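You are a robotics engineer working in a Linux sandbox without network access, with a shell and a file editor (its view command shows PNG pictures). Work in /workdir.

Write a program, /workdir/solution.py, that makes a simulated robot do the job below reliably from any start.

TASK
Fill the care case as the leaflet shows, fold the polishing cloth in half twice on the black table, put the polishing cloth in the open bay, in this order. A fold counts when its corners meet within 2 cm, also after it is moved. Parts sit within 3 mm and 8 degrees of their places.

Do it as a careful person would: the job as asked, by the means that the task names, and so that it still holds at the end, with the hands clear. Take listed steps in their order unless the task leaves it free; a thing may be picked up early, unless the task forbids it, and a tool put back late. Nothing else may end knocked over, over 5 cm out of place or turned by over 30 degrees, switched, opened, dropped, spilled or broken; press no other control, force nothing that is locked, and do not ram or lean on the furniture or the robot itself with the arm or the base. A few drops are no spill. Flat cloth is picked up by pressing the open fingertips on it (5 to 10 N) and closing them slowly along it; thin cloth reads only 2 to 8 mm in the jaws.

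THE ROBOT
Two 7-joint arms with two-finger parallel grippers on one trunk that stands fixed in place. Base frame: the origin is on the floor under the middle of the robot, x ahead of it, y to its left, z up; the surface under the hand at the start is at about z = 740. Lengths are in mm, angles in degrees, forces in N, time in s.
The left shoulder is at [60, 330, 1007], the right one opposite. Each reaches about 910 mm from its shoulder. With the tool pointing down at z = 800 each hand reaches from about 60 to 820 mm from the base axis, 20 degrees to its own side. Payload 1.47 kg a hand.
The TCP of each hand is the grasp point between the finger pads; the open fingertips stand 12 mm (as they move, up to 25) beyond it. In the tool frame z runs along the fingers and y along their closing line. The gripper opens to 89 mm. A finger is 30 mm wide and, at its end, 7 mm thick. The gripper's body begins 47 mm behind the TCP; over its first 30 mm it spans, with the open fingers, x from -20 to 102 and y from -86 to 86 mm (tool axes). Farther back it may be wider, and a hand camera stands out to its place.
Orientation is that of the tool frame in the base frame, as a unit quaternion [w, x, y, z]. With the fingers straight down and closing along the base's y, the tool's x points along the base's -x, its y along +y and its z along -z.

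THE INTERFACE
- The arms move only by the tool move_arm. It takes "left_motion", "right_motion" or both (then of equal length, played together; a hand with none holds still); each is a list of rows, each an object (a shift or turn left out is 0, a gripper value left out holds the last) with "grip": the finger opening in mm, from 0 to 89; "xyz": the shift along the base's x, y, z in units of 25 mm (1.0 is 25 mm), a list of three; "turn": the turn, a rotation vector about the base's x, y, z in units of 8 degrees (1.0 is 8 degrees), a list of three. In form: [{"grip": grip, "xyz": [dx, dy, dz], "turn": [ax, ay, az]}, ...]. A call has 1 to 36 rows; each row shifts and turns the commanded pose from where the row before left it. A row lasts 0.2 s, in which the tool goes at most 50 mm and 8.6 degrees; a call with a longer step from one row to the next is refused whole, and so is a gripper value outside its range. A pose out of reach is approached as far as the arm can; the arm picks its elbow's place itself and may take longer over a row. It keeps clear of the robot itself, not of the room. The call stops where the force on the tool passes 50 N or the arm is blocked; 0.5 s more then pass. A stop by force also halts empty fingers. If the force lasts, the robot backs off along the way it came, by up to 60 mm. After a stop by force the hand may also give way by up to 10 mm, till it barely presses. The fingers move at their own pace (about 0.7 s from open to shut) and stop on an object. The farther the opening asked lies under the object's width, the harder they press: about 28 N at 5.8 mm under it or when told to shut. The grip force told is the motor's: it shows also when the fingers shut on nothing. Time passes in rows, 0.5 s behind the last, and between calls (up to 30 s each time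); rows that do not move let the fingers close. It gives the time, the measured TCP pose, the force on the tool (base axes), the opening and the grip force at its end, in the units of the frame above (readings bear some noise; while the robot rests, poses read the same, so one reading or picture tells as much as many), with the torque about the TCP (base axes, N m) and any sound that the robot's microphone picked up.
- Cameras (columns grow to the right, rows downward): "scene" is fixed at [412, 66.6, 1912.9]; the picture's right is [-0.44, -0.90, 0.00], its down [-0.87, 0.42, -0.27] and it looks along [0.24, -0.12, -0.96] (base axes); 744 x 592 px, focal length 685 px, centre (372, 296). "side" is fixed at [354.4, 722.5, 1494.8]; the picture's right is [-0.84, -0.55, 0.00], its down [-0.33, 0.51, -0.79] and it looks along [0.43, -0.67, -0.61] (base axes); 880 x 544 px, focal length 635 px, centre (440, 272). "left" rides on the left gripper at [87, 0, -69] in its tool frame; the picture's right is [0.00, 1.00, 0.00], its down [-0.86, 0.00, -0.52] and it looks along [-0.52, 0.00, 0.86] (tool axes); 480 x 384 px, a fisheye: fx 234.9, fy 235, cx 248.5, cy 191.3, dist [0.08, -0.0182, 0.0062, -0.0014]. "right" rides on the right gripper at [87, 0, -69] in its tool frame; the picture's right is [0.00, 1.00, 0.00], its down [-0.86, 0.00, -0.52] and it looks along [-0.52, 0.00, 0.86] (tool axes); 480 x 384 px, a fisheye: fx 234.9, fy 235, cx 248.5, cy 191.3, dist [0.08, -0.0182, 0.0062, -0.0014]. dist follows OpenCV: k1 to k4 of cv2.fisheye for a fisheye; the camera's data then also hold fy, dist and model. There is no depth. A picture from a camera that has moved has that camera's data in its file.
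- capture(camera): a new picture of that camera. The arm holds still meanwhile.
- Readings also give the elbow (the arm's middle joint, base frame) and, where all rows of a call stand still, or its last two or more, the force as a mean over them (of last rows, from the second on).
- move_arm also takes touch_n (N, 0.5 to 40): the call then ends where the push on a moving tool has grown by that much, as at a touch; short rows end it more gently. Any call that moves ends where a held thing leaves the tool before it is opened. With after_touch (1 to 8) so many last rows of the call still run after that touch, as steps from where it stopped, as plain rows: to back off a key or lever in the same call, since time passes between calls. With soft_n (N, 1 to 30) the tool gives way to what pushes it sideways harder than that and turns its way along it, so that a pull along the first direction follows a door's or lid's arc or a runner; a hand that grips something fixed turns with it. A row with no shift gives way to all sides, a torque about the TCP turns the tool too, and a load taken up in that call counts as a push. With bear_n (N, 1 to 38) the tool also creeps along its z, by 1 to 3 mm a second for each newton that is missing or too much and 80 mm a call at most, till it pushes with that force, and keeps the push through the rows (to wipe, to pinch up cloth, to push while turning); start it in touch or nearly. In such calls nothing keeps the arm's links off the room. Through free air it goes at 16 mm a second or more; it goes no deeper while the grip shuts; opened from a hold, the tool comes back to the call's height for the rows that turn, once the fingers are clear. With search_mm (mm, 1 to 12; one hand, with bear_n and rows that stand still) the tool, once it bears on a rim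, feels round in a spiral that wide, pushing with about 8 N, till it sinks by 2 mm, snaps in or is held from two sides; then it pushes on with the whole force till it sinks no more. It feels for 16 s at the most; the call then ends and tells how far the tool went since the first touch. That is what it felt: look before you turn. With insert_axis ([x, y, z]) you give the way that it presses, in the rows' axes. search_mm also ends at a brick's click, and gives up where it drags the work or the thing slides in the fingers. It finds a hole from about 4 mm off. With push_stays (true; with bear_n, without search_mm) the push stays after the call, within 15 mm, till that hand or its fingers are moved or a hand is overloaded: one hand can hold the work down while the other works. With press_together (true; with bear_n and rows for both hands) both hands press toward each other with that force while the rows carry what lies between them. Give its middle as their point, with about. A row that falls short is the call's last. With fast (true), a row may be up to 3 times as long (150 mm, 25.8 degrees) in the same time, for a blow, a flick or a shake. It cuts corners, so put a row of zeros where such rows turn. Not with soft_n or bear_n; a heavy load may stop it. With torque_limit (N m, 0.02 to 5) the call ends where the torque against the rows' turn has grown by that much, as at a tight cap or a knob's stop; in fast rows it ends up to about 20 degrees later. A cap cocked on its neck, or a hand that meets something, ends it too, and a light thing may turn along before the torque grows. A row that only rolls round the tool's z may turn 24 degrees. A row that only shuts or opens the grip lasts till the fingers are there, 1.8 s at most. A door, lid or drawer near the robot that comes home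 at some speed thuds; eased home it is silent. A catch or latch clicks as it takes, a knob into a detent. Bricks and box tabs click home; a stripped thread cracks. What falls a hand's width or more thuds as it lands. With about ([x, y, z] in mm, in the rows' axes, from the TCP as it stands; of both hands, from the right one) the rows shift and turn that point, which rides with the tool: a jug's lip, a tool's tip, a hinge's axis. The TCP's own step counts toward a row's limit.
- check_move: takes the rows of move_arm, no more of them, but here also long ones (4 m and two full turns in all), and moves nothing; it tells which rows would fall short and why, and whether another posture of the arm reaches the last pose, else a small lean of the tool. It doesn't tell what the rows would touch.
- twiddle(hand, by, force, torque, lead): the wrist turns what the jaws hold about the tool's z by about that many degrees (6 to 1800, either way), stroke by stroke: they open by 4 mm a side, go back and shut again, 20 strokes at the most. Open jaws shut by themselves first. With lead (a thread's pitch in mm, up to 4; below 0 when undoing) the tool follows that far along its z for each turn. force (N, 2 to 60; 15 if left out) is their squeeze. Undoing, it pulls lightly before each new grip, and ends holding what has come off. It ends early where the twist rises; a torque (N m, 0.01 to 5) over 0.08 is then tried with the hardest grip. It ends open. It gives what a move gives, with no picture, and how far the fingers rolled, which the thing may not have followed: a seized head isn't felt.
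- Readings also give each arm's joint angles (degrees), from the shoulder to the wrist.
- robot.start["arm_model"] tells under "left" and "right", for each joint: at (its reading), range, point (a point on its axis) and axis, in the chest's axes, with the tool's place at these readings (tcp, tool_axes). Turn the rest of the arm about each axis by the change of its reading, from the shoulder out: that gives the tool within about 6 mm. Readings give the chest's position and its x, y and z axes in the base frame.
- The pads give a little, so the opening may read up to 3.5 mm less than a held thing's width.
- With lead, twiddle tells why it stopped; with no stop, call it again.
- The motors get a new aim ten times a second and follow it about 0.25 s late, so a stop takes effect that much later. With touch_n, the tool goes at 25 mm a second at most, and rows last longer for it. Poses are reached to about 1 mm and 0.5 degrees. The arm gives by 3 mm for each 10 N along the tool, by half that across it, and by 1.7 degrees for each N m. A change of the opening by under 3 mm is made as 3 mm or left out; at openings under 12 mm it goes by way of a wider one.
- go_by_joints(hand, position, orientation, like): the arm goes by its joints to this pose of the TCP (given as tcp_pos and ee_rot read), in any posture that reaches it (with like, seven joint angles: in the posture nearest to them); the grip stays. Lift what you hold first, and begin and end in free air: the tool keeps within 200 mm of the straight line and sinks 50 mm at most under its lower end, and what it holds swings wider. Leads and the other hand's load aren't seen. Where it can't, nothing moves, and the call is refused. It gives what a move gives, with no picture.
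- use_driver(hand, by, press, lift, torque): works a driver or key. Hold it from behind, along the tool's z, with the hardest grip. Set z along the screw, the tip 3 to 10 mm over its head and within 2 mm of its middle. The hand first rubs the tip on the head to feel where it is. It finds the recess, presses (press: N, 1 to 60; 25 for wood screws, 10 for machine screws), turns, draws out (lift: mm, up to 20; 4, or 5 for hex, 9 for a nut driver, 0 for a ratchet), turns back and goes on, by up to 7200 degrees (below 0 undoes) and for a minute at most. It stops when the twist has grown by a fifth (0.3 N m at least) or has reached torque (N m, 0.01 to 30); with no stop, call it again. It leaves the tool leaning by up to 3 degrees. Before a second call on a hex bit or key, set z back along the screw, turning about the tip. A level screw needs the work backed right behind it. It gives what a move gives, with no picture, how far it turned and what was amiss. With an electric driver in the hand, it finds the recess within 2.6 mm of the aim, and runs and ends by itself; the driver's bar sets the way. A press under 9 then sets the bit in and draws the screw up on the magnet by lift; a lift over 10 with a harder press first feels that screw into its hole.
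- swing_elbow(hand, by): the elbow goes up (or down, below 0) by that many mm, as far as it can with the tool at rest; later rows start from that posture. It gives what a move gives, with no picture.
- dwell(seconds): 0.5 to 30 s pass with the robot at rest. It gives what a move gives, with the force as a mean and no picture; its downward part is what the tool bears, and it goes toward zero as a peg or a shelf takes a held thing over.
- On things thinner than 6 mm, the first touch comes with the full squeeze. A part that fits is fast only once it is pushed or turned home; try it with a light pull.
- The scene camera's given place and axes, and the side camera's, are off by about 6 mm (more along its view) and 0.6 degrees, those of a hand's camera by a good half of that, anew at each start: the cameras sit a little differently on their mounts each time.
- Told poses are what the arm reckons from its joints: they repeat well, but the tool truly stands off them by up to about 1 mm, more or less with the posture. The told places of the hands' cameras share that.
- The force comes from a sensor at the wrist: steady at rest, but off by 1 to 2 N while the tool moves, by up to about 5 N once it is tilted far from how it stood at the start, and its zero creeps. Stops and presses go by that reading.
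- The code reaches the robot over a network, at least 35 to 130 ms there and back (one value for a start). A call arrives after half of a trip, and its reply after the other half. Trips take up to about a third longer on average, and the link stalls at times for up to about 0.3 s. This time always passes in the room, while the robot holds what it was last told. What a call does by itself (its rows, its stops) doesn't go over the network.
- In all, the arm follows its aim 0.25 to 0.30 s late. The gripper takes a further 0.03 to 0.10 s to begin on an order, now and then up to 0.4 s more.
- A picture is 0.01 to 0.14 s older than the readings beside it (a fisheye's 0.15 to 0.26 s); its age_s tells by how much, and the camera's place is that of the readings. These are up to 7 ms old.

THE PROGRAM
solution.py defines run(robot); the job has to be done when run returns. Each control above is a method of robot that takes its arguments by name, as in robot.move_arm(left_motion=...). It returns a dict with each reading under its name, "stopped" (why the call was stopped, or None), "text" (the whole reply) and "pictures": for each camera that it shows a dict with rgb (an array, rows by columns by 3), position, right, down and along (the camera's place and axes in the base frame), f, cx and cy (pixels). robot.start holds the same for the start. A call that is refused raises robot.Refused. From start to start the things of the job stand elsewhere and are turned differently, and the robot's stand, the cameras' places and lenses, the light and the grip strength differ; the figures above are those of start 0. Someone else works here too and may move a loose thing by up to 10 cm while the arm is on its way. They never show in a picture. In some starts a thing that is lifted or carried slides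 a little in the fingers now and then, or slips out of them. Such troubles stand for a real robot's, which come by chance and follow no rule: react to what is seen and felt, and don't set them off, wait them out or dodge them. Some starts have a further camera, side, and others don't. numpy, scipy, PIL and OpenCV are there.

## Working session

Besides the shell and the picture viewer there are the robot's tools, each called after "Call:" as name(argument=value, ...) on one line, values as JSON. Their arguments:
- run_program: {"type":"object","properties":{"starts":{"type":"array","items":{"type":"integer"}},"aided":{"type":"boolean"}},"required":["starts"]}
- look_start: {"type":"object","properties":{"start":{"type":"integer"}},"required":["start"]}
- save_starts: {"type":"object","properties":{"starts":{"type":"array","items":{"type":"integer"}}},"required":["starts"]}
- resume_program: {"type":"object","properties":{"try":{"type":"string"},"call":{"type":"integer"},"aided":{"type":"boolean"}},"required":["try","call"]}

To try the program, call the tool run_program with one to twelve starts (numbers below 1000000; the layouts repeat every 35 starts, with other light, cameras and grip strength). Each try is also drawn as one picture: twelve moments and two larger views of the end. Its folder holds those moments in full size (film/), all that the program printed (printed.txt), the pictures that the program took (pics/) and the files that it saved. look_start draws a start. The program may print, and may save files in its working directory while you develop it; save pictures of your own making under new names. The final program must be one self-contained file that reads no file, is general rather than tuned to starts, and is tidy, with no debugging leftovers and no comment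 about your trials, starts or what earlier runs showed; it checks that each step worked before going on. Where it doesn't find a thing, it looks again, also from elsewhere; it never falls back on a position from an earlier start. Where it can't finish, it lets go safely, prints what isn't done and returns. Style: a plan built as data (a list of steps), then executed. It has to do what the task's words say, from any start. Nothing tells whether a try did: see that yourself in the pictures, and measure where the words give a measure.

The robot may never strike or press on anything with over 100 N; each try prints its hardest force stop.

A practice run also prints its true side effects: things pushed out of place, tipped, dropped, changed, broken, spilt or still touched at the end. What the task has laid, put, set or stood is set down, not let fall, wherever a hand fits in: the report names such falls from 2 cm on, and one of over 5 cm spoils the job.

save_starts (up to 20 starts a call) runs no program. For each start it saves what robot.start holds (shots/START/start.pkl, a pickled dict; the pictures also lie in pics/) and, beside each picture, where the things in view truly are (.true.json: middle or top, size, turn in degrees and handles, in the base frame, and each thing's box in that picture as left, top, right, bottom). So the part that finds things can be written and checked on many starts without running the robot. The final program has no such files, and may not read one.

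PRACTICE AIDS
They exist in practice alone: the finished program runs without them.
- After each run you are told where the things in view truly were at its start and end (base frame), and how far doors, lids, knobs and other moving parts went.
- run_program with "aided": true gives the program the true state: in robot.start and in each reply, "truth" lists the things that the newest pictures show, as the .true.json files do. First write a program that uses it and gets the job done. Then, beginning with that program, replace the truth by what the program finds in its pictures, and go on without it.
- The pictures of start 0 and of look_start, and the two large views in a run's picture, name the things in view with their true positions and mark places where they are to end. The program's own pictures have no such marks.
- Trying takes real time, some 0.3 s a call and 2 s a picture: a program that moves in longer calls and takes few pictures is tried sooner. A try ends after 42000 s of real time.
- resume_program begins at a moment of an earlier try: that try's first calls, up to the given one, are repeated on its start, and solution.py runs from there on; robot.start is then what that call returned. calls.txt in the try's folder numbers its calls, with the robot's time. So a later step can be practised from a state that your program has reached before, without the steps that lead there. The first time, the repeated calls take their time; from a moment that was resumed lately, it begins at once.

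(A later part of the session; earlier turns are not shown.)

```bash
cd /workdir; cat src/e_parts.py
```

```text
# ---------------------------------------------------------------- the parts

STEEP_PITCHES = [0, 8, -8, 16, -16, 24, -24, 30, -30, 36, -36]
ALL_PITCHES = STEEP_PITCHES + [sign * pitch for pitch in (50, 60, 70, 90, 115, 150, 165, 180) for sign in (1, -1)]
LETTING_GO = 5.0
TILTS = (0.0, 90.0, 180.0)
# Where a part is tried when it stands on its pocket's rim: along the fingers' width and along their closing line.
PROBES = sorted((2.2 * (i * heading(0.0) + j * heading(60.0)) for i, j in itertools.product(range(-4, 5), repeat=2)),
                key=lambda probe: norm(probe * [0.7, 1.0]))[1:21]


@dataclass(frozen=True)
class Grip:
    """A way to hold a part: the angle from its downward axis to the fingers, and whether by the ends of its length."""
    part: Part
    pitch: float
    by_ends: bool = False

    @property
    def from_above(self):
        return abs(self.pitch) < 45.0

    @property
    def width(self):
        if self.from_above and not self.by_ends:
            return 2.0 * next(band[3] for band in self.part.bands if band[1] > self.part.grip_height + 2.0)
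        return 2.0 * self.part.half[0 if self.by_ends else 1]

    def poses(self, placement, yaw_near):
        """The hand's poses all round the part at which its closing line is about level."""
        part = self.part
        spins = np.arange(0.0, 360.0, 180.0 if part.long else 15.0) + 90.0 * self.by_ends
        spot = placement.to_room([0.0, 0.0, part.grip_height - part.height / 2 if self.from_above else 1.0])
        depth = (0.0 if self.from_above else min(6.0, part.half[1] - 9.0)) - tip_length(self.width)
        for spin in spins:
            rot = placement.rot * Rotation.from_euler("xyz", [180.0, self.pitch, spin], degrees=True)
            _, closing, finger = rot.as_matrix().T
            if abs(closing[2]) < (0.45 if part.long else 0.2) and finger[2] < -0.3:
                yield Pose.of(spot + depth * finger, rot, yaw_near)


@dataclass(frozen=True)
class Stance:
    """A hand's pose at a part, how far its fingers open there, and how far it must stay above that pose."""
    cost: float
    pose: Pose
    gap: float
    short: float
    placement: Placement


@dataclass(frozen=True)
class Transfer:
    hand: str
    grip: Grip
    pick: Stance
    put: Stance
    into_case: bool


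class Kit:
    """Finds the parts and brings them into their pockets."""

    def __init__(self, bench):
        self.bench, self.body = bench, bench.body
        self.places = {}
        self.upset = set()
        self.doubts = []
        self.heap = np.zeros((0, 3))
        self.lost_at = None
        self.holding = None

    # -- looking

    def note(self, part, placement):
        self.places[part] = placement
        self.bench.things[part] = placement.to_room(part.skin)

    def forget(self, part, xy):
        """From now on the part may be anywhere about this place, and may have fallen over."""
        self.places.pop(part, None)
        self.bench.things.pop(part, None)
        self.upset.add(part)
        self.lost_at = xy[:2]

    def scan(self, view, wanted=None):
        """Note the parts that a picture shows upright, and the wanted one however it lies."""
        bench, room, sight = self.bench, self.bench.room, Sight(view)
        near = view.dist is not None
        grid = Grid(view.pos, 330.0, 4.0) if near else room.grid(4.0)
        tilts = {part: TILTS if part is wanted else (0.0,) for part in bench.missing
                 if part is wanted or part not in self.upset}
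        for part, find in spot_parts(sight, room, tilts, {p: p.seated(room.case) for p in bench.seated}, grid).items():
            before = self.places.get(part)
            doubted = any(p is part and norm(pos[:2] - find.placement.pos[:2]) < 30.0 for p, pos in self.doubts)
            if before is None:
                trusted = find.likeness > (0.7 if doubted else LEAST_LIKENESS)
            else:
                trusted = near and not doubted and find.likeness > SURE_LIKENESS and norm(before.pos - view.pos) < 420.0
            if trusted:
                self.note(part, find.placement)
        return sight

    def views_of_table(self):
        """Pictures from the scene camera and from the hands, first of where a part was lost."""
        body, room = self.body, self.bench.room
        spots = [(np.array([room.near + ahead, room.left - aside]), 400.0) for aside in range(210, 1200, 290)
                 for ahead in (130.0, 340.0)]
        if self.lost_at is not None:
            spots = [(self.lost_at, 330.0)] + sorted(spots, key=lambda spot: norm(spot[0] - self.lost_at))
        for i, (xy, distance) in enumerate(spots):
            if i == (self.lost_at is not None):
                yield self.bench.overlook()
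            hand = "left" if xy[1] > 0.0 else "right"
            pose = body.viewpoint(hand, at(xy, TABLE_Z), distance)
            if body.spans(hand, pose) and self.bench.clearance(pose, OPEN) > 10.0:
                body.park([OTHER[hand]])
                yield body.look_from(hand, pose)

    def take_stock(self):
        """Find the heap of cloth and the parts, before anything is carried past them."""
        for i, view in enumerate(itertools.islice(self.views_of_table(), 7)):
            self.scan(view)
            if i == 0:
                self.heap = heap_points(find_cloth(view, self.bench.room, TABLE_Z + 12.0, 3.0)[0])
            if i >= 2 and len(self.places) == len(self.bench.missing):
                break

    def search(self, part):
        for view in self.views_of_table():
            self.scan(view, part if part in self.upset else None)
            if part in self.places:
                return
        self.doubts = []
        self.upset.add(part)
        raise Trouble(f"the {part.name} is nowhere to be seen")

    def measure(self, hand, part, hovers):
        """Look closely from two poses. Returns whether the part is there and now known well enough to be taken."""
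        room, sights = self.bench.room, []
        for pose in hovers:
            expected = self.places[part]
            self.bench.fly(hand, pose, OPEN, rest=1)
            sights.append(self.scan(self.body.look(hand)))
            if norm(self.places[part].pos - expected.pos) > 25.0:
                return False
        xy = self.places[part].pos[:2]
        upright = [find_near(sight, room, part, 0.0, xy, 20.0) for sight in sights]
        if (part not in self.upset and self.on_bare_table(xy) and min(find.likeness for find in upright) > LEAST_LIKENESS
                and norm(upright[0].placement.pos - upright[1].placement.pos) < 16.0):
            self.note(part, cross_bearings(sights, part, [find.placement for find in upright]))
            return True
        find = self.examine(part, sights, xy)
        if find.likeness < LEAST_LIKENESS:
            self.give_up_place(part)
        if find.likeness > LEAST_LIKENESS * (1.0 if self.on_bare_table(xy) else 0.4):
            self.note(part, find.placement)
        return part in self.places

    def examine(self, part, sights, xy):
        """How a part lies that may have fallen over or onto something."""
        guesses = [find_near(sight, self.bench.room, part, tilt, xy, 30.0).placement for sight in sights for tilt in TILTS]
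        best = max((fit_level(sights, part, guess) for guess in guesses),
                   key=lambda find: find.score * (1.05 if find.placement.tilt < 1.0 else 1.0))
        if self.on_bare_table(best.placement.pos):
            return best
        free = max((triangulate(sights, part, guess) for guess in guesses[:len(TILTS)]), key=lambda find: find.score)
        return free if free.score > 1.08 * best.score else best

    def give_up_place(self, part):
        self.doubts.append((part, self.places[part].pos))
        self.forget(part, self.places[part].pos)

    def on_bare_table(self, xy):
        return self.bench.room.case.outside(xy, CASE_HALF) > 10.0 and self.off_heap(xy) > 5.0

    def off_heap(self, xy):
        return np.linalg.norm(self.heap[:, :2] - xy[..., None, :2], axis=-1).min(-1, initial=999.0)

    # -- planning

    def stance(self, hand, grip, placement, taking):
        """The least awkward pose for taking or for leaving a part, or None."""
        body, bench, part = self.body, self.bench, grip.part
        out = body.outward(hand, placement.pos)
        support = bench.room.support(placement.pos[:2], part)
        sunk = support == FLOOR_Z and bench.room.case.to_local(placement.pos)[1] > DIVIDER_Y
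        options = ([(24.0, 0.0, 0.0), (12.0, 0.0, 2.0), (6.0, 0.0, 4.0), (6.0, 5.0, 7.0)] if taking else
                   [(LETTING_GO, short, short / 3.0) for short in (0.0, 3.0, 6.0, 9.0)[:4 if sunk else 1]])
        found = []
        for pose in grip.poses(placement, out):
            if not (body.reaches(hand, pose) and body.spans(hand, pose.raised(50.0), 2.0)):
                continue
            for wider, short, cost in options:
                gap, low = min(grip.width + wider, OPEN), pose.raised(short)
                room = min(bench.clearance(p, gap, [part]) for p in (low, low.raised(30.0)))
                if room > 1.2 and hand_points(low, grip.width)[:, 2].min() > (INSERT_Z if sunk else support) + 0.8:
                    cost += (norm(pose.lean) / 10.0 + abs(pose.yaw - out) / 70.0 + abs(pose.yaw - body.aim[hand].yaw) / 150.0
                             + max(5.0 - room, 0.0) / 1.5 + max(4.0 - hand_clearance(low, gap, self.heap), 0.0) / 3.0)
                    found.append(Stance(cost, pose, gap, short, placement))
                    break
        return min(found, key=lambda stance: stance.cost, default=None)

    def free_spots(self, hand, part, near):
        """Places on the bare table, with room all round, that this hand and the right one reach."""
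        bench = self.bench
        places = Grid([bench.room.near + 250.0, 0.0], np.array([200.0, 600.0]), 20.0).xy.reshape(-1, 2)
        far = {h: np.linalg.norm(places - self.body.shoulder[h][:2], axis=1) for h in HANDS}
        places = places[bench.room.free(places, 45.0) & (far["right"] > 380.0) & (np.maximum(far["right"], far[hand]) < 675.0)]
        things = np.concatenate([self.heap] + [points[::4] for thing, points in bench.things.items() if thing is not part])
        room = np.minimum(np.linalg.norm(places[:, None] - things[:, :2], axis=-1).min(1), bench.room.inside(places) + 10.0)
        order = np.argsort(np.linalg.norm(places - near[:2], axis=1) + 10.0 * np.maximum(55.0 + part.half[0] - room, 0.0))
        return places[order[room[order] > part.half[0] + 12.0]][:24:8]

    def grips(self, part, pitches):
        return [Grip(part, pitch, by_ends) for pitch in pitches for by_ends in (False, True)[:1 + bool(part.long)]]

    def best_transfer(self, hand, grips, placement, goals, into_case=False):
        """The least awkward way to take a part from a placement to the first possible one of these goals, or None."""
        best = (np.inf, None)
        for grip in grips:
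            if placement.tilt < 5.0 and abs(grip.pitch) / 5.0 > best[0]:
                break
            pick = self.stance(hand, grip, placement, True)
            put = pick and next(filter(None, (self.stance(hand, grip, goal, False) for goal in goals)), None)
            if put and pick.cost + put.cost + 4.0 * grip.by_ends < best[0]:
                best = (pick.cost + put.cost + 4.0 * grip.by_ends, Transfer(hand, grip, pick, put, into_case))
        return best[1]

    def plan(self, part):
        """A transfer into the pocket; failing that, one to a place from which the part can be seated or righted."""
        now, seat = self.places[part], part.seated(self.bench.room.case)
        seating = [grip for grip in self.grips(part, STEEP_PITCHES) if self.stance("right", grip, seat, False)]
        if not seating:
            raise Trouble(f"the hand does not fit at the pocket of the {part.name}")
        transfer = self.best_transfer("right", seating, now, [seat], True) if now.tilt < 20.0 else None
        next_grips = {0.0: seating, 90.0: self.grips(part, [-60]), 180.0: self.grips(part, [-150])}
        hands = sorted(HANDS, key=lambda hand: norm(now.pos - self.body.shoulder[hand]))
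        for tilt, hand in itertools.product(TILTS, hands):
            if transfer is None and tilt < now.tilt + 45.0:
                goals = (part.resting(xy, TABLE_Z, self.body.outward("right", xy) + turn, tilt)
                         for xy in self.free_spots(hand, part, now.pos)
                         for turn in (range(0, 360, 45) if tilt else range(0, 180, 45) if part.long else [0.0]))
                useful = (goal for goal in goals if any(self.stance("right", grip, goal, True) for grip in next_grips[tilt]))
                transfer = self.best_transfer(hand, self.grips(part, ALL_PITCHES), now, list(itertools.islice(useful, 8)))
        if transfer is None:
            self.give_up_place(part)
            raise Trouble(f"no hand can take the {part.name} where it is")
        return transfer

    # -- handling

    def is_seated(self, part):
        return part in self.bench.seated

    def advance(self, part):
        """Bring a part into its pocket, or to a place from which that can be done."""
        transfer = self.close_in(part)
        self.take(transfer)
        self.carry(transfer)
        if transfer.into_case:
            self.insert(transfer)
        else:
            self.set_down(transfer)

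    def hovers(self, transfer):
        """Two poses over the part from which the hand's camera sees it at a slant and from different sides."""
        body, hand, pick = self.body, transfer.hand, transfer.pick
        middle = pick.placement.pos
        tip = at(middle, max(self.bench.things[transfer.grip.part][:, 2].max() + 25.0, TABLE_Z + 70.0))
        poses = [body.reaching(hand, tip + [0.0, 0.0, higher], pick.pose.yaw + turn, lean=lean)
                 for lean in (np.zeros(2), pick.pose.lean) for higher in (0.0, 50.0) for turn in range(-120, 121, 40)]
        poses = [p for p in poses if body.reaches(hand, p) and self.bench.clearance(p, OPEN) > 10.0]
        poses = poses or [body.lifted(hand, pick.pose, tip[2] - pick.pose.tip()[2])]

        def merit(pair):
            first, last = (unit(pose.pos + pose.axes @ CAMERA_AT - middle)[:2] for pose in pair)
            turning = abs(body.aim[hand].yaw - pair[0].yaw) + abs(pair[0].yaw - pair[1].yaw) + abs(pair[1].yaw - pick.pose.yaw)
            awkward = turning + sum(pose.pos[2] + norm(pose.lean) for pose in pair)
            return min(norm(first), norm(last), 0.42) * min(abs(across(unit(first)) @ unit(last)), 0.9) - awkward / 4000.0

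        return max(itertools.product(poses, repeat=2), key=merit)

    def close_in(self, part):
        """Bring a hand over the part and measure it from there."""
        body = self.body
        for _ in range(6):
            if part not in self.places:
                self.search(part)
            first = self.plan(part)
            hand, hovers = first.hand, self.hovers(first)
            if hand == "right" or body.aim["right"].pos[1] > -150.0 or not all(
                    body.apart({"left": hover, "right": body.aim["right"]}) for hover in hovers):
                body.park([OTHER[hand]])
            if self.measure(hand, part, hovers):
                transfer = self.plan(part)
                if transfer.hand == hand:
                    return transfer
        raise Trouble(f"the {part.name} is not where it was seen")

    def has_hold(self, transfer):
        return -4.6 < self.body.gap(transfer.hand) - transfer.grip.width < 6.0

    def take(self, transfer):
        body, hand, grip, pick = self.body, transfer.hand, transfer.grip, transfer.pick
        above = pick.pose.raised(self.bench.things[grip.part][:, 2].max() + 14.0 - pick.pose.tip(pick.gap)[2])
        self.bench.fly(hand, above, pick.gap)
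        body.trim(hand, above)
        self.forget(grip.part, pick.pose.pos)
        if body.move({hand: pick.pose.raised(pick.short)}, speed=25.0, touch_n=6.0):
            raise Trouble(f"the hand met something on its way down to the {grip.part.name}")
        body.set_grip(hand, [grip.width - 6.0])
        if not self.has_hold(transfer):
            raise Trouble(f"the fingers closed without the {grip.part.name}")
        self.holding = transfer

    def carry(self, transfer):
        """Take the part to just above its goal, no higher than the things on the way ask for."""
        body, bench, hand, pick = self.body, self.bench, transfer.hand, transfer.pick
        start, end = body.aim[hand], transfer.put.pose
        load = (pick.placement.to_room(transfer.grip.part.skin[::5]) - start.pos) @ start.axes
        things = KDTree(np.concatenate([self.heap, *bench.things.values()]))

        def risen(pose, floor):
            return pose.raised(floor - (pose.pos + load @ pose.axes.T)[:, 2].min())

        def clear(pose):
            return (things.query(pose.pos + load @ pose.axes.T)[0].min() > 18.0
                    and bench.clearance(pose, transfer.grip.width) > 3.0)

        shares = np.linspace(0.0, 1.0, 3 + int(max(norm(end.pos - start.pos) / 25.0, abs(end.yaw - start.yaw) / 12.0)))
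        for bow in (0.0, 70.0, 140.0):
            way = [start.toward(end, s).shifted([-bow * np.sin(np.pi * s), 0.0, 0.0]) for s in shares]
            floors = np.array([next((z for z in (765.0, 800.0, 828.0, 866.0) if clear(risen(p, z))), np.inf) for p in way])
            if np.isfinite(floors[1:-1]).all():
                break
        floors = ndimage.maximum_filter1d(np.minimum(floors, 866.0), 3)
        floors = np.minimum(np.maximum.accumulate(floors), np.maximum.accumulate(floors[::-1])[::-1])
        way = [body.lifted(hand, pose, risen(pose, floor).pos[2] - pose.pos[2]) for pose, floor in zip(way, floors)]
        body.move({hand: way[0]}, speed=100.0)
        body.move({hand: way[1:]}, speed=180.0, rest=1)

    def lower(self, hand, pose, above, short=0.0):
        """Lower the held part by touch. Returns how far above the pose the hand has stopped."""
        body = self.body
        body.move({hand: pose.raised(above)}, speed=80.0)
        body.trim(hand, pose.raised(above))
        body.move({hand: pose.raised(short or -5.0)}, speed=25.0, touch_n=4.0)
        return body.measured(hand).pos[2] - pose.pos[2]

    def release(self, transfer):
        body, hand = self.body, transfer.hand
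        body.set_grip(hand, [min(transfer.grip.width + LETTING_GO + 8.0 * (not transfer.into_case), OPEN)])
        self.holding = None
        top = transfer.put.placement.to_room(transfer.grip.part.skin)[:, 2].max()
        body.move({hand: body.aim[hand].raised(top + 30.0 - body.aim[hand].tip()[2])}, speed=80.0)

    def set_down(self, transfer):
        high = self.lower(transfer.hand, transfer.put.pose, 20.0)
        self.release(transfer)
        self.note(transfer.grip.part, transfer.put.placement)
        if abs(high) < 4.0 and transfer.put.placement.tilt < 1.0:
            self.upset.discard(transfer.grip.part)

    def insert(self, transfer):
        """Look at the case once more, lower the part into its pocket, and make sure that it is down."""
        body, bench, part, put = self.body, self.bench, transfer.grip.part, transfer.put
        if not bench.follow_case(body.look("right"), 4.0):
            self.put_aside()
            bench.find_case()
            return
        goal = part.seated(bench.room.case)
        pose = min(transfer.grip.poses(goal, put.pose.yaw), key=lambda p: abs(p.yaw - put.pose.yaw))
        pose = pose.raised(transfer.pick.short)
        high = self.sink(pose, max(put.short - transfer.pick.short, 0.0))
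        if high > 12.0:
            raise Trouble(f"the {part.name} does not go into its pocket")
        self.release(transfer)
        self.note(part, goal.nudged(np.array([0.0, 0.0, max(high, 0.0), 0.0, 0.0, 0.0])))
        bench.check_case()
        if abs(high) < 2.0 or self.pressed_home(part, pose):
            del self.places[part]
            bench.seated.append(part)
            bench.note_case(bench.room.case)

    def sink(self, pose, short):
        """Lower the held part into its pocket, trying round about while it stands on the rim. Returns its height."""
        body = self.body
        rim = self.lower("right", pose, INSERT_Z - FLOOR_Z + 16.0, short)
        there, high = pose, rim
        for probe in PROBES:
            if high < max(12.0, rim - 7.0):
                break
            there = pose.shifted(at(probe @ Frame(np.zeros(2), pose.yaw).axes, 0.0))
            body.move({"right": [body.aim["right"].at_height(pose.pos[2] + rim + 2.5), there.raised(rim + 2.5)]},
                      speed=30.0, rest=1)
            body.move({"right": there.raised(short or -5.0)}, speed=20.0, touch_n=5.0)
            high = body.measured("right").pos[2] - pose.pos[2]
        if short + 2.0 < high < max(12.0, rim - 7.0):
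            body.move({"right": there.raised(short or -5.0)}, speed=20.0, touch_n=10.0)
        return body.measured("right").pos[2] - pose.pos[2]

    def pressed_home(self, part, pose):
        """Press on the part's top with shut fingers, a long one at both ends. Returns whether it is down."""
        body, heights = self.body, []
        for along in (-0.65 * part.long, 0.65 * part.long)[:1 + bool(part.long)]:
            spot = at(self.bench.room.case.to_room(np.add(part.pocket, [along, 0.0])), FLOOR_Z + part.height)
            top = Pose.by_tip(spot, pose.yaw, pose.lean)
            top = top.shifted(15.0 * min(norm(pose.lean) / 10.0, 1.0) * np.sign(top.axes[2, 0]) * top.axes[:, 0])
            self.bench.fly("right", top.raised(26.0), 0.0, rest=2)
            body.move({"right": top.raised(-7.0)}, speed=25.0, touch_n=8.0)
            heights.append(body.measured("right").pos[2] - top.pos[2])
            body.move({"right": top.raised(30.0)}, speed=80.0)
        return np.abs(heights).max() < 3.5

    def put_aside(self):
        """Stand the held part on a free spot of the table."""
        transfer = self.holding
        hand, grip, part = transfer.hand, transfer.grip, transfer.grip.part
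        here = self.body.aim[hand]
        goals = [part.resting(xy, TABLE_Z, bearing(transfer.put.placement.rot.apply([1.0, 0.0, 0.0])),
                              transfer.put.placement.tilt) for xy in self.free_spots(hand, part, transfer.pick.pose.pos)]
        put = next(filter(None, (self.stance(hand, grip, goal, False) for goal in goals)), transfer.pick)
        transfer = replace(transfer, put=put, into_case=False)
        height = CLEAR_Z + 60.0
        self.body.move({hand: [self.body.lifted(hand, p, height - p.tip()[2]) for p in (here, put.pose)]}, speed=180.0)
        self.set_down(transfer)

    def let_go(self):
        """After a trouble: set down a part that is still held, or note where it got lost, and lift the hands."""
        body, transfer = self.body, self.holding
        if transfer and self.has_hold(transfer) and not body.slipped:
            self.put_aside()
        elif transfer:
            self.lost_at, self.doubts = body.aim[transfer.hand].pos[:2], []
        self.holding = None
        for hand in HANDS:
            if body.aim[hand].tip()[2] < CLEAR_Z - 1.0:
                body.set_grip(hand, [min(body.gap(hand) + 12.0, OPEN)])
                body.rise([hand], CLEAR_Z)
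```

```bash
cd /workdir; cut -c1-260 runs/025_start174/log.txt | head -60
```

```text
  [6.5 r17] park l [331.0,569.5,980.7] y30 l0 F[-0.1,0.1,0.0] g88.9 J[-18,-23,-20,136,-8,66,-4] r [330.0,-571.5,979.7] y330 l0 F[0.2,0.0,0.0] g88.9 J[8,-30,-43,135,-21,70,7]  [[623, 128, 741], [639, 21, 741], [758, -75, 750], [559, 18, 741]] 0.26
  pic 1 scene overlook
  [10.0 r29] look_from r [521.9,-432.7,947.8] y-13 l15 F[0.3,-0.2,-0.1] g88.9 J[6,-8,-18,134,-4,39,3]  [[623, 128, 741], [639, 21, 741], [758, -75, 750], [559, 18, 741]] 0.26
  pic 2 right find_case
  [13.9 r41] look_from r [600.8,-474.5,928.9] y88 l0 F[0.2,-0.4,0.0] g88.9 J[-2,20,-15,99,6,63,-106]  [[623, 128, 741], [639, 21, 741], [758, -75, 750], [559, 18, 741]] 0.26
  pic 3 right find_case
  [17.8 r54] look_from r [570.8,-443.8,905.6] y-12 l0 F[0.2,-0.1,-0.1] g88.9 J[14,15,-29,110,9,57,-7]  [[623, 128, 741], [639, 21, 741], [758, -75, 750], [559, 18, 741]] 0.26
  pic 4 right find_case
  [21.7 r66] look_from r [610.6,-427.1,929.0] y-112 l1 F[0.3,-0.2,-0.1] g88.9 J[24,23,-40,99,16,63,91]  [[623, 128, 741], [639, 21, 741], [758, -75, 750], [559, 18, 741]] 0.26
  pic 5 right find_case
CASE [0.4, 1.2] near 449.3 445.0
  [25.3 r77] park r [328.0,-571.9,980.1] y-30 l0 F[0.1,-0.6,0.1] g88.9 J[16,-35,-49,135,-27,72,12]  [[623, 128, 741], [639, 21, 741], [758, -75, 750], [559, 18, 741]] 0.26
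  pic 6 scene overlook
  [29.9 r91] look_from l [514.7,364.4,1051.9] y5 l15 F[-0.4,0.1,0.0] g88.9 J[-2,-16,-2,124,-1,57,1]  [[623, 128, 741], [639, 21, 741], [758, -75, 750], [559, 18, 741]] 0.26
  pic 7 left views_of_table
  [33.1 r100] look_from l [724.4,366.0,1052.2] y3 l15 F[-0.4,0.2,0.1] g88.9 J[-2,26,-2,72,1,66,0]  [[623, 128, 741], [639, 21, 741], [758, -75, 750], [559, 18, 741]] 0.26
  pic 8 left views_of_table
DID find the parts t33 r103
  [38.6 r119] fly l [824.1,430.8,886.5] y80 l24 F[-0.4,0.0,0.2] g88.9 J[-1,51,-12,64,18,42,63]  [[623, 128, 741], [639, 21, 741], [758, -75, 750], [559, 18, 741]] 0.26
  pic 9 left measure
  [45.8 r139] fly l [823.9,430.9,886.7] y240 l24 F[-0.1,0.2,-0.1] g88.9 J[-23,53,24,64,-22,43,-118]  [[623, 128, 741], [639, 21, 741], [758, -75, 750], [559, 18, 741]] 0.26
  pic 10 left measure
  [52.0 r157] fly l [824.2,429.4,872.2] y0 l24 F[-0.1,0.2,0.0] g58.1 J[-9,51,2,65,2,40,-10]  [[623, 128, 741], [639, 21, 741], [758, -75, 750], [559, 18, 741]] 0.26
  [53.0 r160] trim l [823.0,429.7,871.1] y-0 l24 F[-0.3,0.2,0.2] g58.1 J[-10,51,3,66,3,39,-11]  [[623, 128, 741], [639, 21, 741], [758, -75, 750], [559, 18, 741]] 0.26
  [54.0 r162] trim l [823.8,430.1,871.6] y0 l24 F[-0.3,0.2,0.0] g58.1 J[-9,51,2,66,2,40,-10]  [[623, 128, 741], [639, 21, 741], [758, -75, 750], [559, 18, 741]] 0.26
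  [57.4 r171] take l [823.7,430.1,806.5] y0 l24 F[-0.5,-0.1,0.3] g58.1 J[-9,56,2,67,3,33,-10]  [[623, 128, 741], [639, 21, 741], [758, -75, 750], [559, 18, 741]] 0.26
  [59.2 r178] take l [823.8,430.0,806.8] y0 l24 F[-0.5,-0.1,0.4] g32.8 J[-9,56,2,67,3,33,-10]  [[623, 128, 741], [639, 21, 741], [758, -75, 750], [559, 18, 741]] 0.26
  [60.9 r184] carry l [823.6,429.8,831.8] y0 l24 F[-0.2,0.1,0.1] g28.1 J[-10,54,2,67,3,35,-10] stopped in row 4 (left hand): the held thing left the tool; the commanded pose is now the measured one [[623, 128, 741], [639, 21, 741], [758, -75, 750], [559, 18, 7
SAYS seat the wash bottle: stopped in row 4 (left hand): the held thing left the tool; the commanded pose is now the measured one
  [61.9 r187] let_go l [823.6,430.0,831.7] y0 l24 F[-0.3,0.2,-0.1] g40.2 J[-10,54,2,67,3,35,-10]  [[623, 128, 741], [639, 21, 741], [758, -75, 750], [559, 18, 741]] 0.26
  [63.3 r190] rise l [823.4,430.1,887.7] y0 l24 F[-0.3,-0.1,-0.2] g40.2 J[-9,50,2,65,2,42,-10]  [[623, 128, 741], [639, 21, 741], [758, -75, 750], [559, 18, 741]] 0.26
DID seat the wash bottle t63 r190
  [64.5 r193] rise l [823.6,430.4,902.3] y0 l24 F[-0.4,0.3,0.0] g40.2 J[-9,49,2,64,2,43,-10]  [[623, 128, 741], [639, 21, 741], [758, -75, 750], [559, 18, 741]] 0.26
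  [66.2 r197] look_from l [758.2,421.3,981.0] y7 l15 F[-0.1,0.2,0.0] g88.9 J[-6,36,-1,68,1,60,0]  [[623, 128, 741], [639, 21, 741], [758, -75, 750], [559, 18, 741]] 0.26
  pic 11 left views_of_table
SAYS seat the wash bottle: no hand can take the wash bottle where it is
DID seat the wash bottle t66 r201
  [70.1 r209] look_from l [811.3,412.2,974.6] y6 l20 F[0.0,0.2,0.2] g88.9 J[-6,47,-1,54,1,59,0]  [[623, 128, 741], [639, 21, 741], [758, -75, 750], [559, 18, 741]] 0.26
  pic 12 left views_of_table
SAYS seat the wash bottle: no hand can take the wash bottle where it is
DID seat the wash bottle t70 r213
  [73.6 r221] look_from l [812.5,412.3,974.4] y6 l20 F[0.1,0.0,0.1] g88.9 J[-6,47,-1,53,1,60,0]  [[623, 128, 741], [639, 21, 741], [758, -75, 750], [559, 18, 741]] 0.26
  pic 13 left views_of_table
SAYS seat the wash bottle: no hand can take the wash bottle where it is
DID seat the wash bottle t74 r224
  [76.9 r232] look_from l [812.5,412.3,974.3] y6 l20 F[0.1,0.0,0.2] g88.9 J[-6,47,-1,53,1,60,0]  [[623, 128, 741], [639, 21, 741], [758, -75, 750], [559, 18, 741]] 0.26
  pic 14 left views_of_table
SAYS seat the wash bottle: no hand can take the wash bottle where it is
DID seat the wash bottle t77 r235
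  [80.3 r243] look_from l [812.5,412.3,974.3] y6 l20 F[0.2,0.0,0.2] g88.9 J[-6,47,-1,53,1,60,0]  [[623, 128, 741], [639, 21, 741], [758, -75, 750], [559, 18, 741]] 0.26
  pic 15 left views_of_table
SAYS seat the wash bottle: no hand can take the wash bottle where it is
DID seat the wash bottle t80 r246
  [83.9 r254] look_from l [812.5,412.3,974.3] y6 l20 F[0.2,0.0,0.1] g88.9 J[-6,47,-1,53,1,60,0]  [[623, 128, 741], [639, 21, 741], [758, -75, 750], [559, 18, 741]] 0.26
  pic 16 left views_of_table
SAYS seat the wash bottle: no hand can take the wash bottle where it is
DID seat the wash bottle t84 r257
  [87.2 r265] look_from l [812.5,412.3,974.3] y6 l20 F[0.1,0.1,0.3] g88.9 J[-6,47,-1,53,1,60,0]  [[623, 128, 741], [639, 21, 741], [758, -75, 750], [559, 18, 741]] 0.26
  pic 17 left views_of_table
SAYS seat the wash bottle: no hand can take the wash bottle where it is
```

```bash
cd /workdir; grep -v '^  ' runs/025_start195/log.txt | cut -c1-200
```

```text
CASE [1.1, -0.1] near 293.3 295.0
DID find the parts t34 r110
DID seat the wash bottle t73 r236
DID seat the drops vial t122 r393
DID seat the bubble level t173 r553
DID seat the singles adapter t204 r641
DID seat the singles adapter t246 r763
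DID seat the putty pot t296 r910
DID seat the groove brush t321 r993
SAYS seat the groove brush: stopped in row 4 (right hand): the held thing left the tool; the commanded pose is now the measured one
DID seat the groove brush t346 r1061
DID seat the groove brush t414 r1246
DID seat the groove brush t468 r1406
SAYS seat the groove brush: no hand can take the groove brush where it is
DID seat the groove brush t479 r1436
DID seat the groove brush t526 r1569
SAYS seat the groove brush: the fingers closed without the groove brush
DID seat the groove brush t545 r1625
DID seat the groove brush t583 r1733
DID seat the groove brush t626 r1854
SEEN [8, 272, 106, 271] D 3 0.26 true [102, 173, 201, 155, 267, 85] open 0.26 top 796.0 t633 r1875
MIDDLE [473, 74] lane 0 bay [642, -278] -174
CHOSE ['l:c3/43 c0.5- l0', 'r:c2/41 c0.0- l0', 'left']
HANG 222 [2.5, 2.5]
SEEN [274, 288, 268, 283] D -25 0.85 true [293, 269, 279, 275, 406, 383] open 0.85 top 770.0 t692 r2306
PULL [[-123, 162], [-156, -125]]
SEEN [287, 288, 305, 290] D -30 0.94 true [291, 307, 293, 288, 432, 401] open 0.93 top 762.0 t714 r2429
SMOOTHED patience 2
PULL [[180, 141], [142, -134]]
SEEN [315, 293, 307, 286] D -13 0.98 true [296, 309, 288, 317, 435, 421] open 0.99 top 746.0 t734 r2519
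SMOOTHED patience 2
PULL [[-112, 158], [146, -135]]
SEEN [314, 296, 307, 290] D -6 0.99 true [297, 314, 289, 317, 434, 426] open 1.0 top 745.0 t753 r2603
SMOOTHED patience 2
PULL [[-111, 157], [146, -138]]
SEEN [317, 294, 312, 288] D -3 1.0 true [297, 315, 291, 317, 434, 429] open 1.0 top 745.0 t773 r2688
SMOOTHED patience 2
OPEN SIDE -1.0
DID fold the cloth t797 r2881
SEEN [156, 297, 156, 297] D -2 0.51 true [297, 4, 296, 5, 300, 293] open 0.53 top 748.0 t807 r2904
PAIRS top-bottom [(-74, [1, 3, 2]), (223, [2, 4, 1])]
SLID (2,)
SEEN [296, 156, 291, 154] D 5 0.5 true [291, 3, 290, 4, 293, 288] open 0.52 top 746.0 t826 r2988
PAIRS top-bottom [(-70, [3, -2, 1]), (-57, [2, -1, 2])]
SLID (2,)
SEEN [287, 156, 282, 150] D 7 0.49 true [293, 4, 290, 4, 294, 289] open 0.51 top 746.0 t840 r3044
PAIRS top-bottom [(-82, [4, -1, 1]), (-73, [1, -1, 4])]
CHOSE ['l:c2/120 c0.0+ l0', 'r:c3/120 c0.0+ l0', 'right']
HANG 266 [4.8, 2.5]
SEEN [125, 295, 156, 292] D 22 0.47 true [296, 24, 295, 65, 319, 274] open 0.49 top 767.0 t902 r3620
CHOSE ['l:c1/29 c0.0- l0', 'r:c3/43 c0.0- l0']
HANG 311 [2.5, 2.5]
SEEN [107, 205, 168, 294] D 30 0.39 true [264, 256, 198, 61, 149, 319] open 0.39 top 774.0 t944 r3913
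CHOSE ['l:c1/116 c0.5+ l0', 'r:c2/40 c0.0+ l0', 'left']
SAYS spread the cloth: the fingers closed without the cloth
SEEN [32, 300, 59, 293] D -3 0.35 true [233, 237, 177, 66, 141, 299] open 0.36 top 789.0 t989 r4226
SAYS spread the cloth: the fingers closed without the cloth
SEEN [32, 296, 57, 297] D -2 0.35 true [236, 231, 175, 64, 140, 300] open 0.35 top 788.0 t1016 r4361
CHOSE ['l:c1/69 c0.5+ l0', 'r:c2/40 c0.0+ l0']
SAYS spread the cloth: the fingers closed without the cloth
SEEN [22, 292, 56, 305] D -15 0.35 true [227, 222, 177, 62, 139, 288] open 0.36 top 783.0 t1046 r4597
CHOSE ['l:c1/103 c0.5+ l0', 'r:c2/40 c0.0+ l0', 'left']
HANG 119 [3.2, 2.5]
SEEN [51, 197, 155, 263] D -46 0.28 true [197, 77, 200, 89, 130, 251] open 0.29 top 787.0 t1105 r5255
CHOSE ['l:c0/46 c0.0+ l0', 'r:c3/44 c0.5+ l0', 'left']
HANG 136 [2.5, 2.5]
SEEN [246, 164, 266, 241] D -19 0.62 true [239, 218, 245, 81, 258, 292] open 0.62 top 768.0 t1167 r5689
CHOSE ['l:c1/55 c0.0- l0', 'r:c2/38 c0.0- l6']
HANG 180 [2.5, 10.5]
SEEN [286, 218, 244, 267] D 37 0.68 true [262, 235, 234, 129, 270, 334] open 0.68 top 767.0 t1212 r5994
CHOSE ['l:c0/66 c0.0+ l0', 'r:c3/35 c0.0+ l0']
HANG 174 [2.5, 2.5]
SEEN [251, 218, 215, 249] D 0 0.61 true [262, 219, 189, 148, 289, 282] open 0.62 top 764.0 t1251 r6257
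CHOSE ['l:c1/47 c0.0- l0', 'r:c2/43 c0.0- l0']
HANG 220 [2.5, 2.5]
SEEN [252, 251, 273, 252] D -8 0.7 true [244, 205, 268, 190, 326, 321] open 0.71 top 765.0 t1294 r6528
TIME
```

```bash
cd /workdir; cat src/d_bench.py; for d in runs/025_*; do echo $d $(grep -E '^DID' $d/log.txt | tail -1 | cut -c1-90); done
```

```text
# ---------------------------------------------------------------- the work place

INSERT_MIDDLE = np.array([0.0, 100.0, INSERT_Z])
CLEAR_Z = 865.0


def rim_points(case):
    """Points along the upper edges of the case's walls and of the divider."""
    edges = [np.linspace([-CASE_HALF[0], y], [CASE_HALF[0], y], 50) for y in DIVIDER_Y + np.array([-0.5, 0.5]) * CASE_WALL]
    for half in (CASE_HALF, CASE_HALF - CASE_WALL):
        corners = half * [[1, 1], [-1, 1], [-1, -1], [1, -1], [1, 1]]
        edges += [np.linspace(a, b, 70) for a, b in itertools.pairwise(corners)]
    return case.to_room(at(np.concatenate(edges), RIM_Z))


def heap_points(outline):
    """Points over a heap of cloth with this outline, which rises toward its middle."""
    if outline is None:
        return np.zeros((0, 3))
    grid = Grid(box_around(outline)[0].xy, 320.0, 10.0)
    inside = cv2.fillPoly(np.zeros(grid.shape, np.uint8), [np.round(grid.pixel(outline)).astype(np.int32)], 1)
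    depth = cv2.distanceTransform(inside, cv2.DIST_L2, 3) * grid.cell
    return at(grid.xy, TABLE_Z + np.minimum(1.3 * depth, 58.0))[inside > 0]


class Bench:
    """The robot at the table: what it knows of the room, and ways for the hands that keep clear of it."""

    def __init__(self, robot):
        self.body = Body(robot)
        self.room = None
        self.things = {}
        self.seated = []
        self.scene_error = np.zeros(3)

    @property
    def missing(self):
        return [part for part in PARTS if part not in self.seated]

    def overlook(self):
        self.body.park()
        view = self.body.look("scene")
        view.pos -= self.scene_error
        return view

    def find_case(self):
        """Find the case, and with it how the right hand's camera truly sits on its mount."""
        body = self.body
        view = self.overlook()
        room = find_room(view)
        room.case = rough = find_case(view, room)
        if rough is None:
            raise Trouble("the case is not in view")
        body.mount["right"] = np.zeros(6)
        target = rough.to_room(INSERT_MIDDLE)
        views = [body.look_from("right", body.viewpoint("right", target, 270.0))]
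        near = slide_to_insert(views[0], rough)
        target = near.to_room(INSERT_MIDDLE)
        for turn, distance in ((100.0, 240.0), (0.0, 215.0), (-100.0, 240.0)):
            views.append(body.look_from("right", body.viewpoint("right", target, distance,
                                                                body.outward("right", target) + turn)))
        case, mount, seen = fit_case(views, near, self.missing, calibrate=True)
        if seen < 0.35:
            raise Trouble("the case's edges do not fit its pictures")
        shift = case.xy - rough.xy
        room.near += shift[0]
        room.leaflet = room.leaflet and Frame(room.leaflet.xy + shift, room.leaflet.yaw)
        self.scene_error -= at(shift, 0.0)
        body.mount["right"], self.room = mount, room
        self.note_case(case)

    def note_case(self, case):
        self.room.case, self.things["case"] = case, rim_points(case)
        for part in self.seated:
            self.things[part] = part.seated(case).to_room(part.skin)

    def follow_case(self, view, least_shift=0.0):
        """Fit the case in a picture of the right hand's; false if it is no longer about where it was."""
        before = self.room.case
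        case, _, seen = fit_case([view], before, self.missing)
        if seen > 0.25 and norm(case.to_room(INSERT_MIDDLE) - before.to_room(INSERT_MIDDLE)) >= least_shift:
            self.note_case(case)
        return seen > 0.25

    def check_case(self):
        """Look at the case with the empty right hand, as it slides easily."""
        pose = self.body.viewpoint("right", self.room.case.to_room(INSERT_MIDDLE), 240.0)
        self.fly("right", pose, OPEN, rest=1)
        if not self.follow_case(self.body.look("right")):
            self.find_case()

    def clearance(self, pose, gap, but=()):
        """How near a hand at this pose comes to the leaflet or to any thing on the table."""
        points = np.concatenate([p for name, p in self.things.items() if name not in but])
        return min(hand_clearance(pose, gap, points), self.room.off_leaflet(hand_points(pose, gap)).min() - 15.0)

    def stances(self, hand, tip, yaws, gap, most_lean=30):
        """The poses that set both fingertips down about a place, the least awkward first.

        The hand leans only about its closing line, so that both fingers stay equally low.
        """
        out = self.body.outward(hand, tip)
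        choices = sorted((rank * 4.0 + abs(lean) + abs(wrap(yaw - out)) / 40.0, out + wrap(yaw - out), lean)
                         for rank, yaw in yaws for lean in range(-most_lean, most_lean + 1, 3))
        for _, yaw, lean in choices:
            pose = Pose.by_tip(tip, yaw, lean * heading(yaw), gap).raised(15.0 * np.sin(np.radians(abs(lean))))
            if (self.body.reaches(hand, pose) and self.body.spans(hand, pose.raised(25.0))
                    and self.clearance(pose, gap) > 3.0):
                yield pose

    def is_clear(self, way, gap):
        return all(self.clearance(a.toward(b, share), gap) > 8.0 for a, b in itertools.pairwise(way)
                   for share in np.linspace(0.05, 0.95, 16))

    def fly(self, hand, pose, gap, rest=0):
        """Take an empty hand to a pose above the things; by way of a safe height unless it is close by."""
        body = self.body
        here = body.aim[hand]
        way = [pose]
        if norm(here.pos[:2] - pose.pos[:2]) > 60.0 or not self.is_clear([here, pose], OPEN):
            start, end = (body.lifted(hand, p, max(CLEAR_Z - p.tip()[2], 0.0)) for p in (here, pose))
            ways = [[start, start.toward(end, 0.5).shifted([-bow, 0.0, 0.0]), end] for bow in (0.0, 70.0, 140.0)]
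            way = next((w for w in ways if self.is_clear(w, OPEN)), ways[0]) + way
        body.move({hand: way}, grip=gap, rest=rest)

    def approach(self, poses, gap, height=CLEAR_Z):
        """Bring the hands over these poses at a safe height, then straight down to just above them."""
        body = self.body
        body.rise(poses, height)
        body.move({h: [body.lifted(h, p, height - p.tip()[2]), p.raised(25.0)] for h, p in poses.items()}, grip=gap)
        body.move({h: p.raised(4.0) for h, p in poses.items()}, speed=80.0)
        for hand, pose in poses.items():
            body.trim(hand, pose.raised(4.0), 1.5)
runs/025_start169 DID fold the cloth again t1076 r5509
runs/025_start170 DID put the cloth in the bay t1103 r6209
runs/025_start172 DID put the cloth in the bay t868 r3756
runs/025_start173 DID draw the cloth off the bay's walls t987 r5170
runs/025_start174 DID seat the wash bottle t100 r313
runs/025_start177 DID put the cloth in the bay t1215 r5360
runs/025_start178 DID put the cloth in the bay t764 r3357
runs/025_start181 DID draw the cloth off the bay's walls t703 r3120
runs/025_start183 DID put the cloth in the bay t844 r3627
runs/025_start186 DID seat the singles adapter t670 r1929
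runs/025_start190 DID draw the cloth off the bay's walls t794 r3778
runs/025_start195 DID fold the cloth t797 r2881
```

```bash
cd /workdir; grep -n -E 'adapter|pic|take|release|sink|lower|carry' runs/025_start186/log.txt | sed -n '/singles adapter/,$p' | cut -c1-175 | head -70; ls tools; cat tools/v8.py
```

```text
188:SAYS seat the singles adapter: stopped in row 3 (right hand): the held thing left the tool; the commanded pose is now the measured one
191:DID seat the singles adapter t378 r1157
194:  pic 35 right views_of_table
196:  pic 36 right measure
198:  pic 37 right measure
202:  [403.3 r1222] take r [514.2,-330.8,799.4] y-131 l54 F[1.0,0.9,-0.2] g28.1 J[-131,-58,132,88,3,90,132]  [[490, 80, 741], [539, -22, 741], [618, -47, 743], [448, -38, 742]
203:  [404.3 r1226] take r [514.8,-329.0,800.5] y-131 l54 F[1.2,3.5,1.9] g16.1 J[-131,-58,132,87,3,90,132]  [[490, 80, 741], [539, -22, 741], [618, -47, 743], [448, -38, 742]]
204:SAYS seat the singles adapter: the fingers closed without the singles adapter
207:DID seat the singles adapter t407 r1232
210:  pic 38 right views_of_table
212:  pic 39 right measure
214:  pic 40 right measure
215:SAYS seat the singles adapter: no hand can take the singles adapter where it is
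218:DID seat the singles adapter t442 r1328
221:  pic 41 right views_of_table
223:  pic 42 right measure
225:  pic 43 right measure
226:SAYS seat the singles adapter: no hand can take the singles adapter where it is
229:DID seat the singles adapter t469 r1399
232:  pic 44 right views_of_table
234:  pic 45 right measure
236:  pic 46 right measure
238:  [488.9 r1450] take r [490.2,-350.2,819.5] y0 l0 F[0.8,0.3,0.1] g46.0 J[-144,-8,142,136,8,37,-9]  [[490, 80, 741], [539, -22, 741], [618, -47, 743], [448, -38, 742]] 0.21
239:  [490.1 r1453] take r [491.5,-353.1,821.7] y-0 l1 F[1.3,-3.9,3.4] g16.9 J[-144,-8,141,136,8,37,-9]  [[490, 80, 741], [539, -22, 741], [618, -47, 743], [448, -38, 742]] 0.
240:SAYS seat the singles adapter: the fingers closed without the singles adapter
243:DID seat the singles adapter t493 r1460
246:  pic 47 right views_of_table
248:  pic 48 right measure
250:  pic 49 right measure
254:  [513.3 r1514] take r [492.2,-348.6,818.8] y0 l0 F[0.7,0.2,0.4] g46.0 J[-134,-11,132,135,14,38,-13]  [[490, 80, 741], [539, -22, 741], [618, -47, 743], [448, -38, 742]] 0
255:  [514.3 r1516] take r [493.8,-351.7,820.8] y0 l0 F[0.9,-4.2,3.9] g16.9 J[-134,-10,132,135,13,38,-12]  [[490, 80, 741], [539, -22, 741], [618, -47, 743], [448, -38, 742]] 
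256:SAYS seat the singles adapter: the fingers closed without the singles adapter
259:DID seat the singles adapter t517 r1525
262:  pic 50 right views_of_table
264:  pic 51 right measure
266:  pic 52 right measure
267:SAYS seat the singles adapter: no hand can take the singles adapter where it is
270:DID seat the singles adapter t540 r1585
273:  pic 53 right views_of_table
275:  pic 54 right measure
277:  pic 55 right measure
278:SAYS seat the singles adapter: no hand can take the singles adapter where it is
281:DID seat the singles adapter t559 r1636
284:  pic 56 right views_of_table
286:  pic 57 right measure
288:  pic 58 right measure
289:SAYS seat the singles adapter: no hand can take the singles adapter where it is
292:DID seat the singles adapter t589 r1722
295:  pic 59 right views_of_table
297:  pic 60 right measure
299:  pic 61 right measure
300:SAYS seat the singles adapter: no hand can take the singles adapter where it is
303:DID seat the singles adapter t618 r1800
306:  pic 62 right views_of_table
308:  pic 63 right measure
310:  pic 64 right measure
314:  [640.5 r1855] take r [494.4,-347.5,819.0] y0 l0 F[0.9,0.1,0.0] g46.3 J[-33,8,31,135,-8,38,4]  [[490, 80, 741], [539, -22, 741], [618, -47, 743], [448, -38, 742]] 0.21
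315:  [641.7 r1859] take r [495.6,-350.0,821.1] y-0 l1 F[1.1,-3.8,2.9] g16.9 J[-33,8,31,135,-8,38,4]  [[490, 80, 741], [539, -22, 741], [618, -47, 743], [448, -38, 742]] 0.21
316:SAYS seat the singles adapter: the fingers closed without the singles adapter
319:DID seat the singles adapter t645 r1865
322:  pic 65 right views_of_table
324:  pic 66 right measure
326:  pic 67 right measure
330:  [665.5 r1919] take r [490.9,-344.2,818.7] y-0 l0 F[0.5,0.1,0.1] g46.3 J[-55,11,53,136,-14,38,9]  [[490, 80, 741], [539, -22, 741], [618, -47, 743], [448, -38, 742]] 0.21
331:  [666.5 r1922] take r [492.8,-346.6,821.0] y-0 l0 F[1.0,-3.9,3.0] g16.9 J[-55,11,53,135,-15,38,9]  [[490, 80, 741], [539, -22, 741], [618, -47, 743], [448, -38, 742]] 0.2
332:SAYS seat the singles adapter: the fingers closed without the singles adapter
335:DID seat the singles adapter t670 r1929
338:SAYS Not done: seat the singles adapter; seat the putty pot; seat the groove brush; spread the cloth; fold the cloth; slide the halved cloth to the edge; fold the cloth ag
brief.sh
common.py
dry.py
kin.py
lays.py
mk_pd.py
mock.py
pdata.py
show.py
st_pd.py
sum.sh
t_case.py
t_choose.py
t_cloth.py
t_corner.py
t_crops.py
t_dbg.py
t_edge.py
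t_fall.py
t_first.py
t_kit.py
t_lane.py
t_m.py
t_parts.py
t_parts2.py
t_q.py
t_room.py
t_shear.py
t_sp.py
t_sp2.py
t_v.py
t_virt.py
v1.py
v2.py
v3.py
v4.py
v5.py
v6.py
v7.py
v8.py
from common import *
import sys
S=src(); ims=[]
n=int(sys.argv[1])
for s in sys.argv[2:]:
    O=obs(f'{n:03d}_start{s}'); o=O[-1]
    im=o['pic']['rgb']; im=((im/255.)**.8*255).astype(np.uint8)
    ims.append(label(zoom(im[:330,60:420],1.4),f'{s}'))
save('a.png',tile(ims,4))
```

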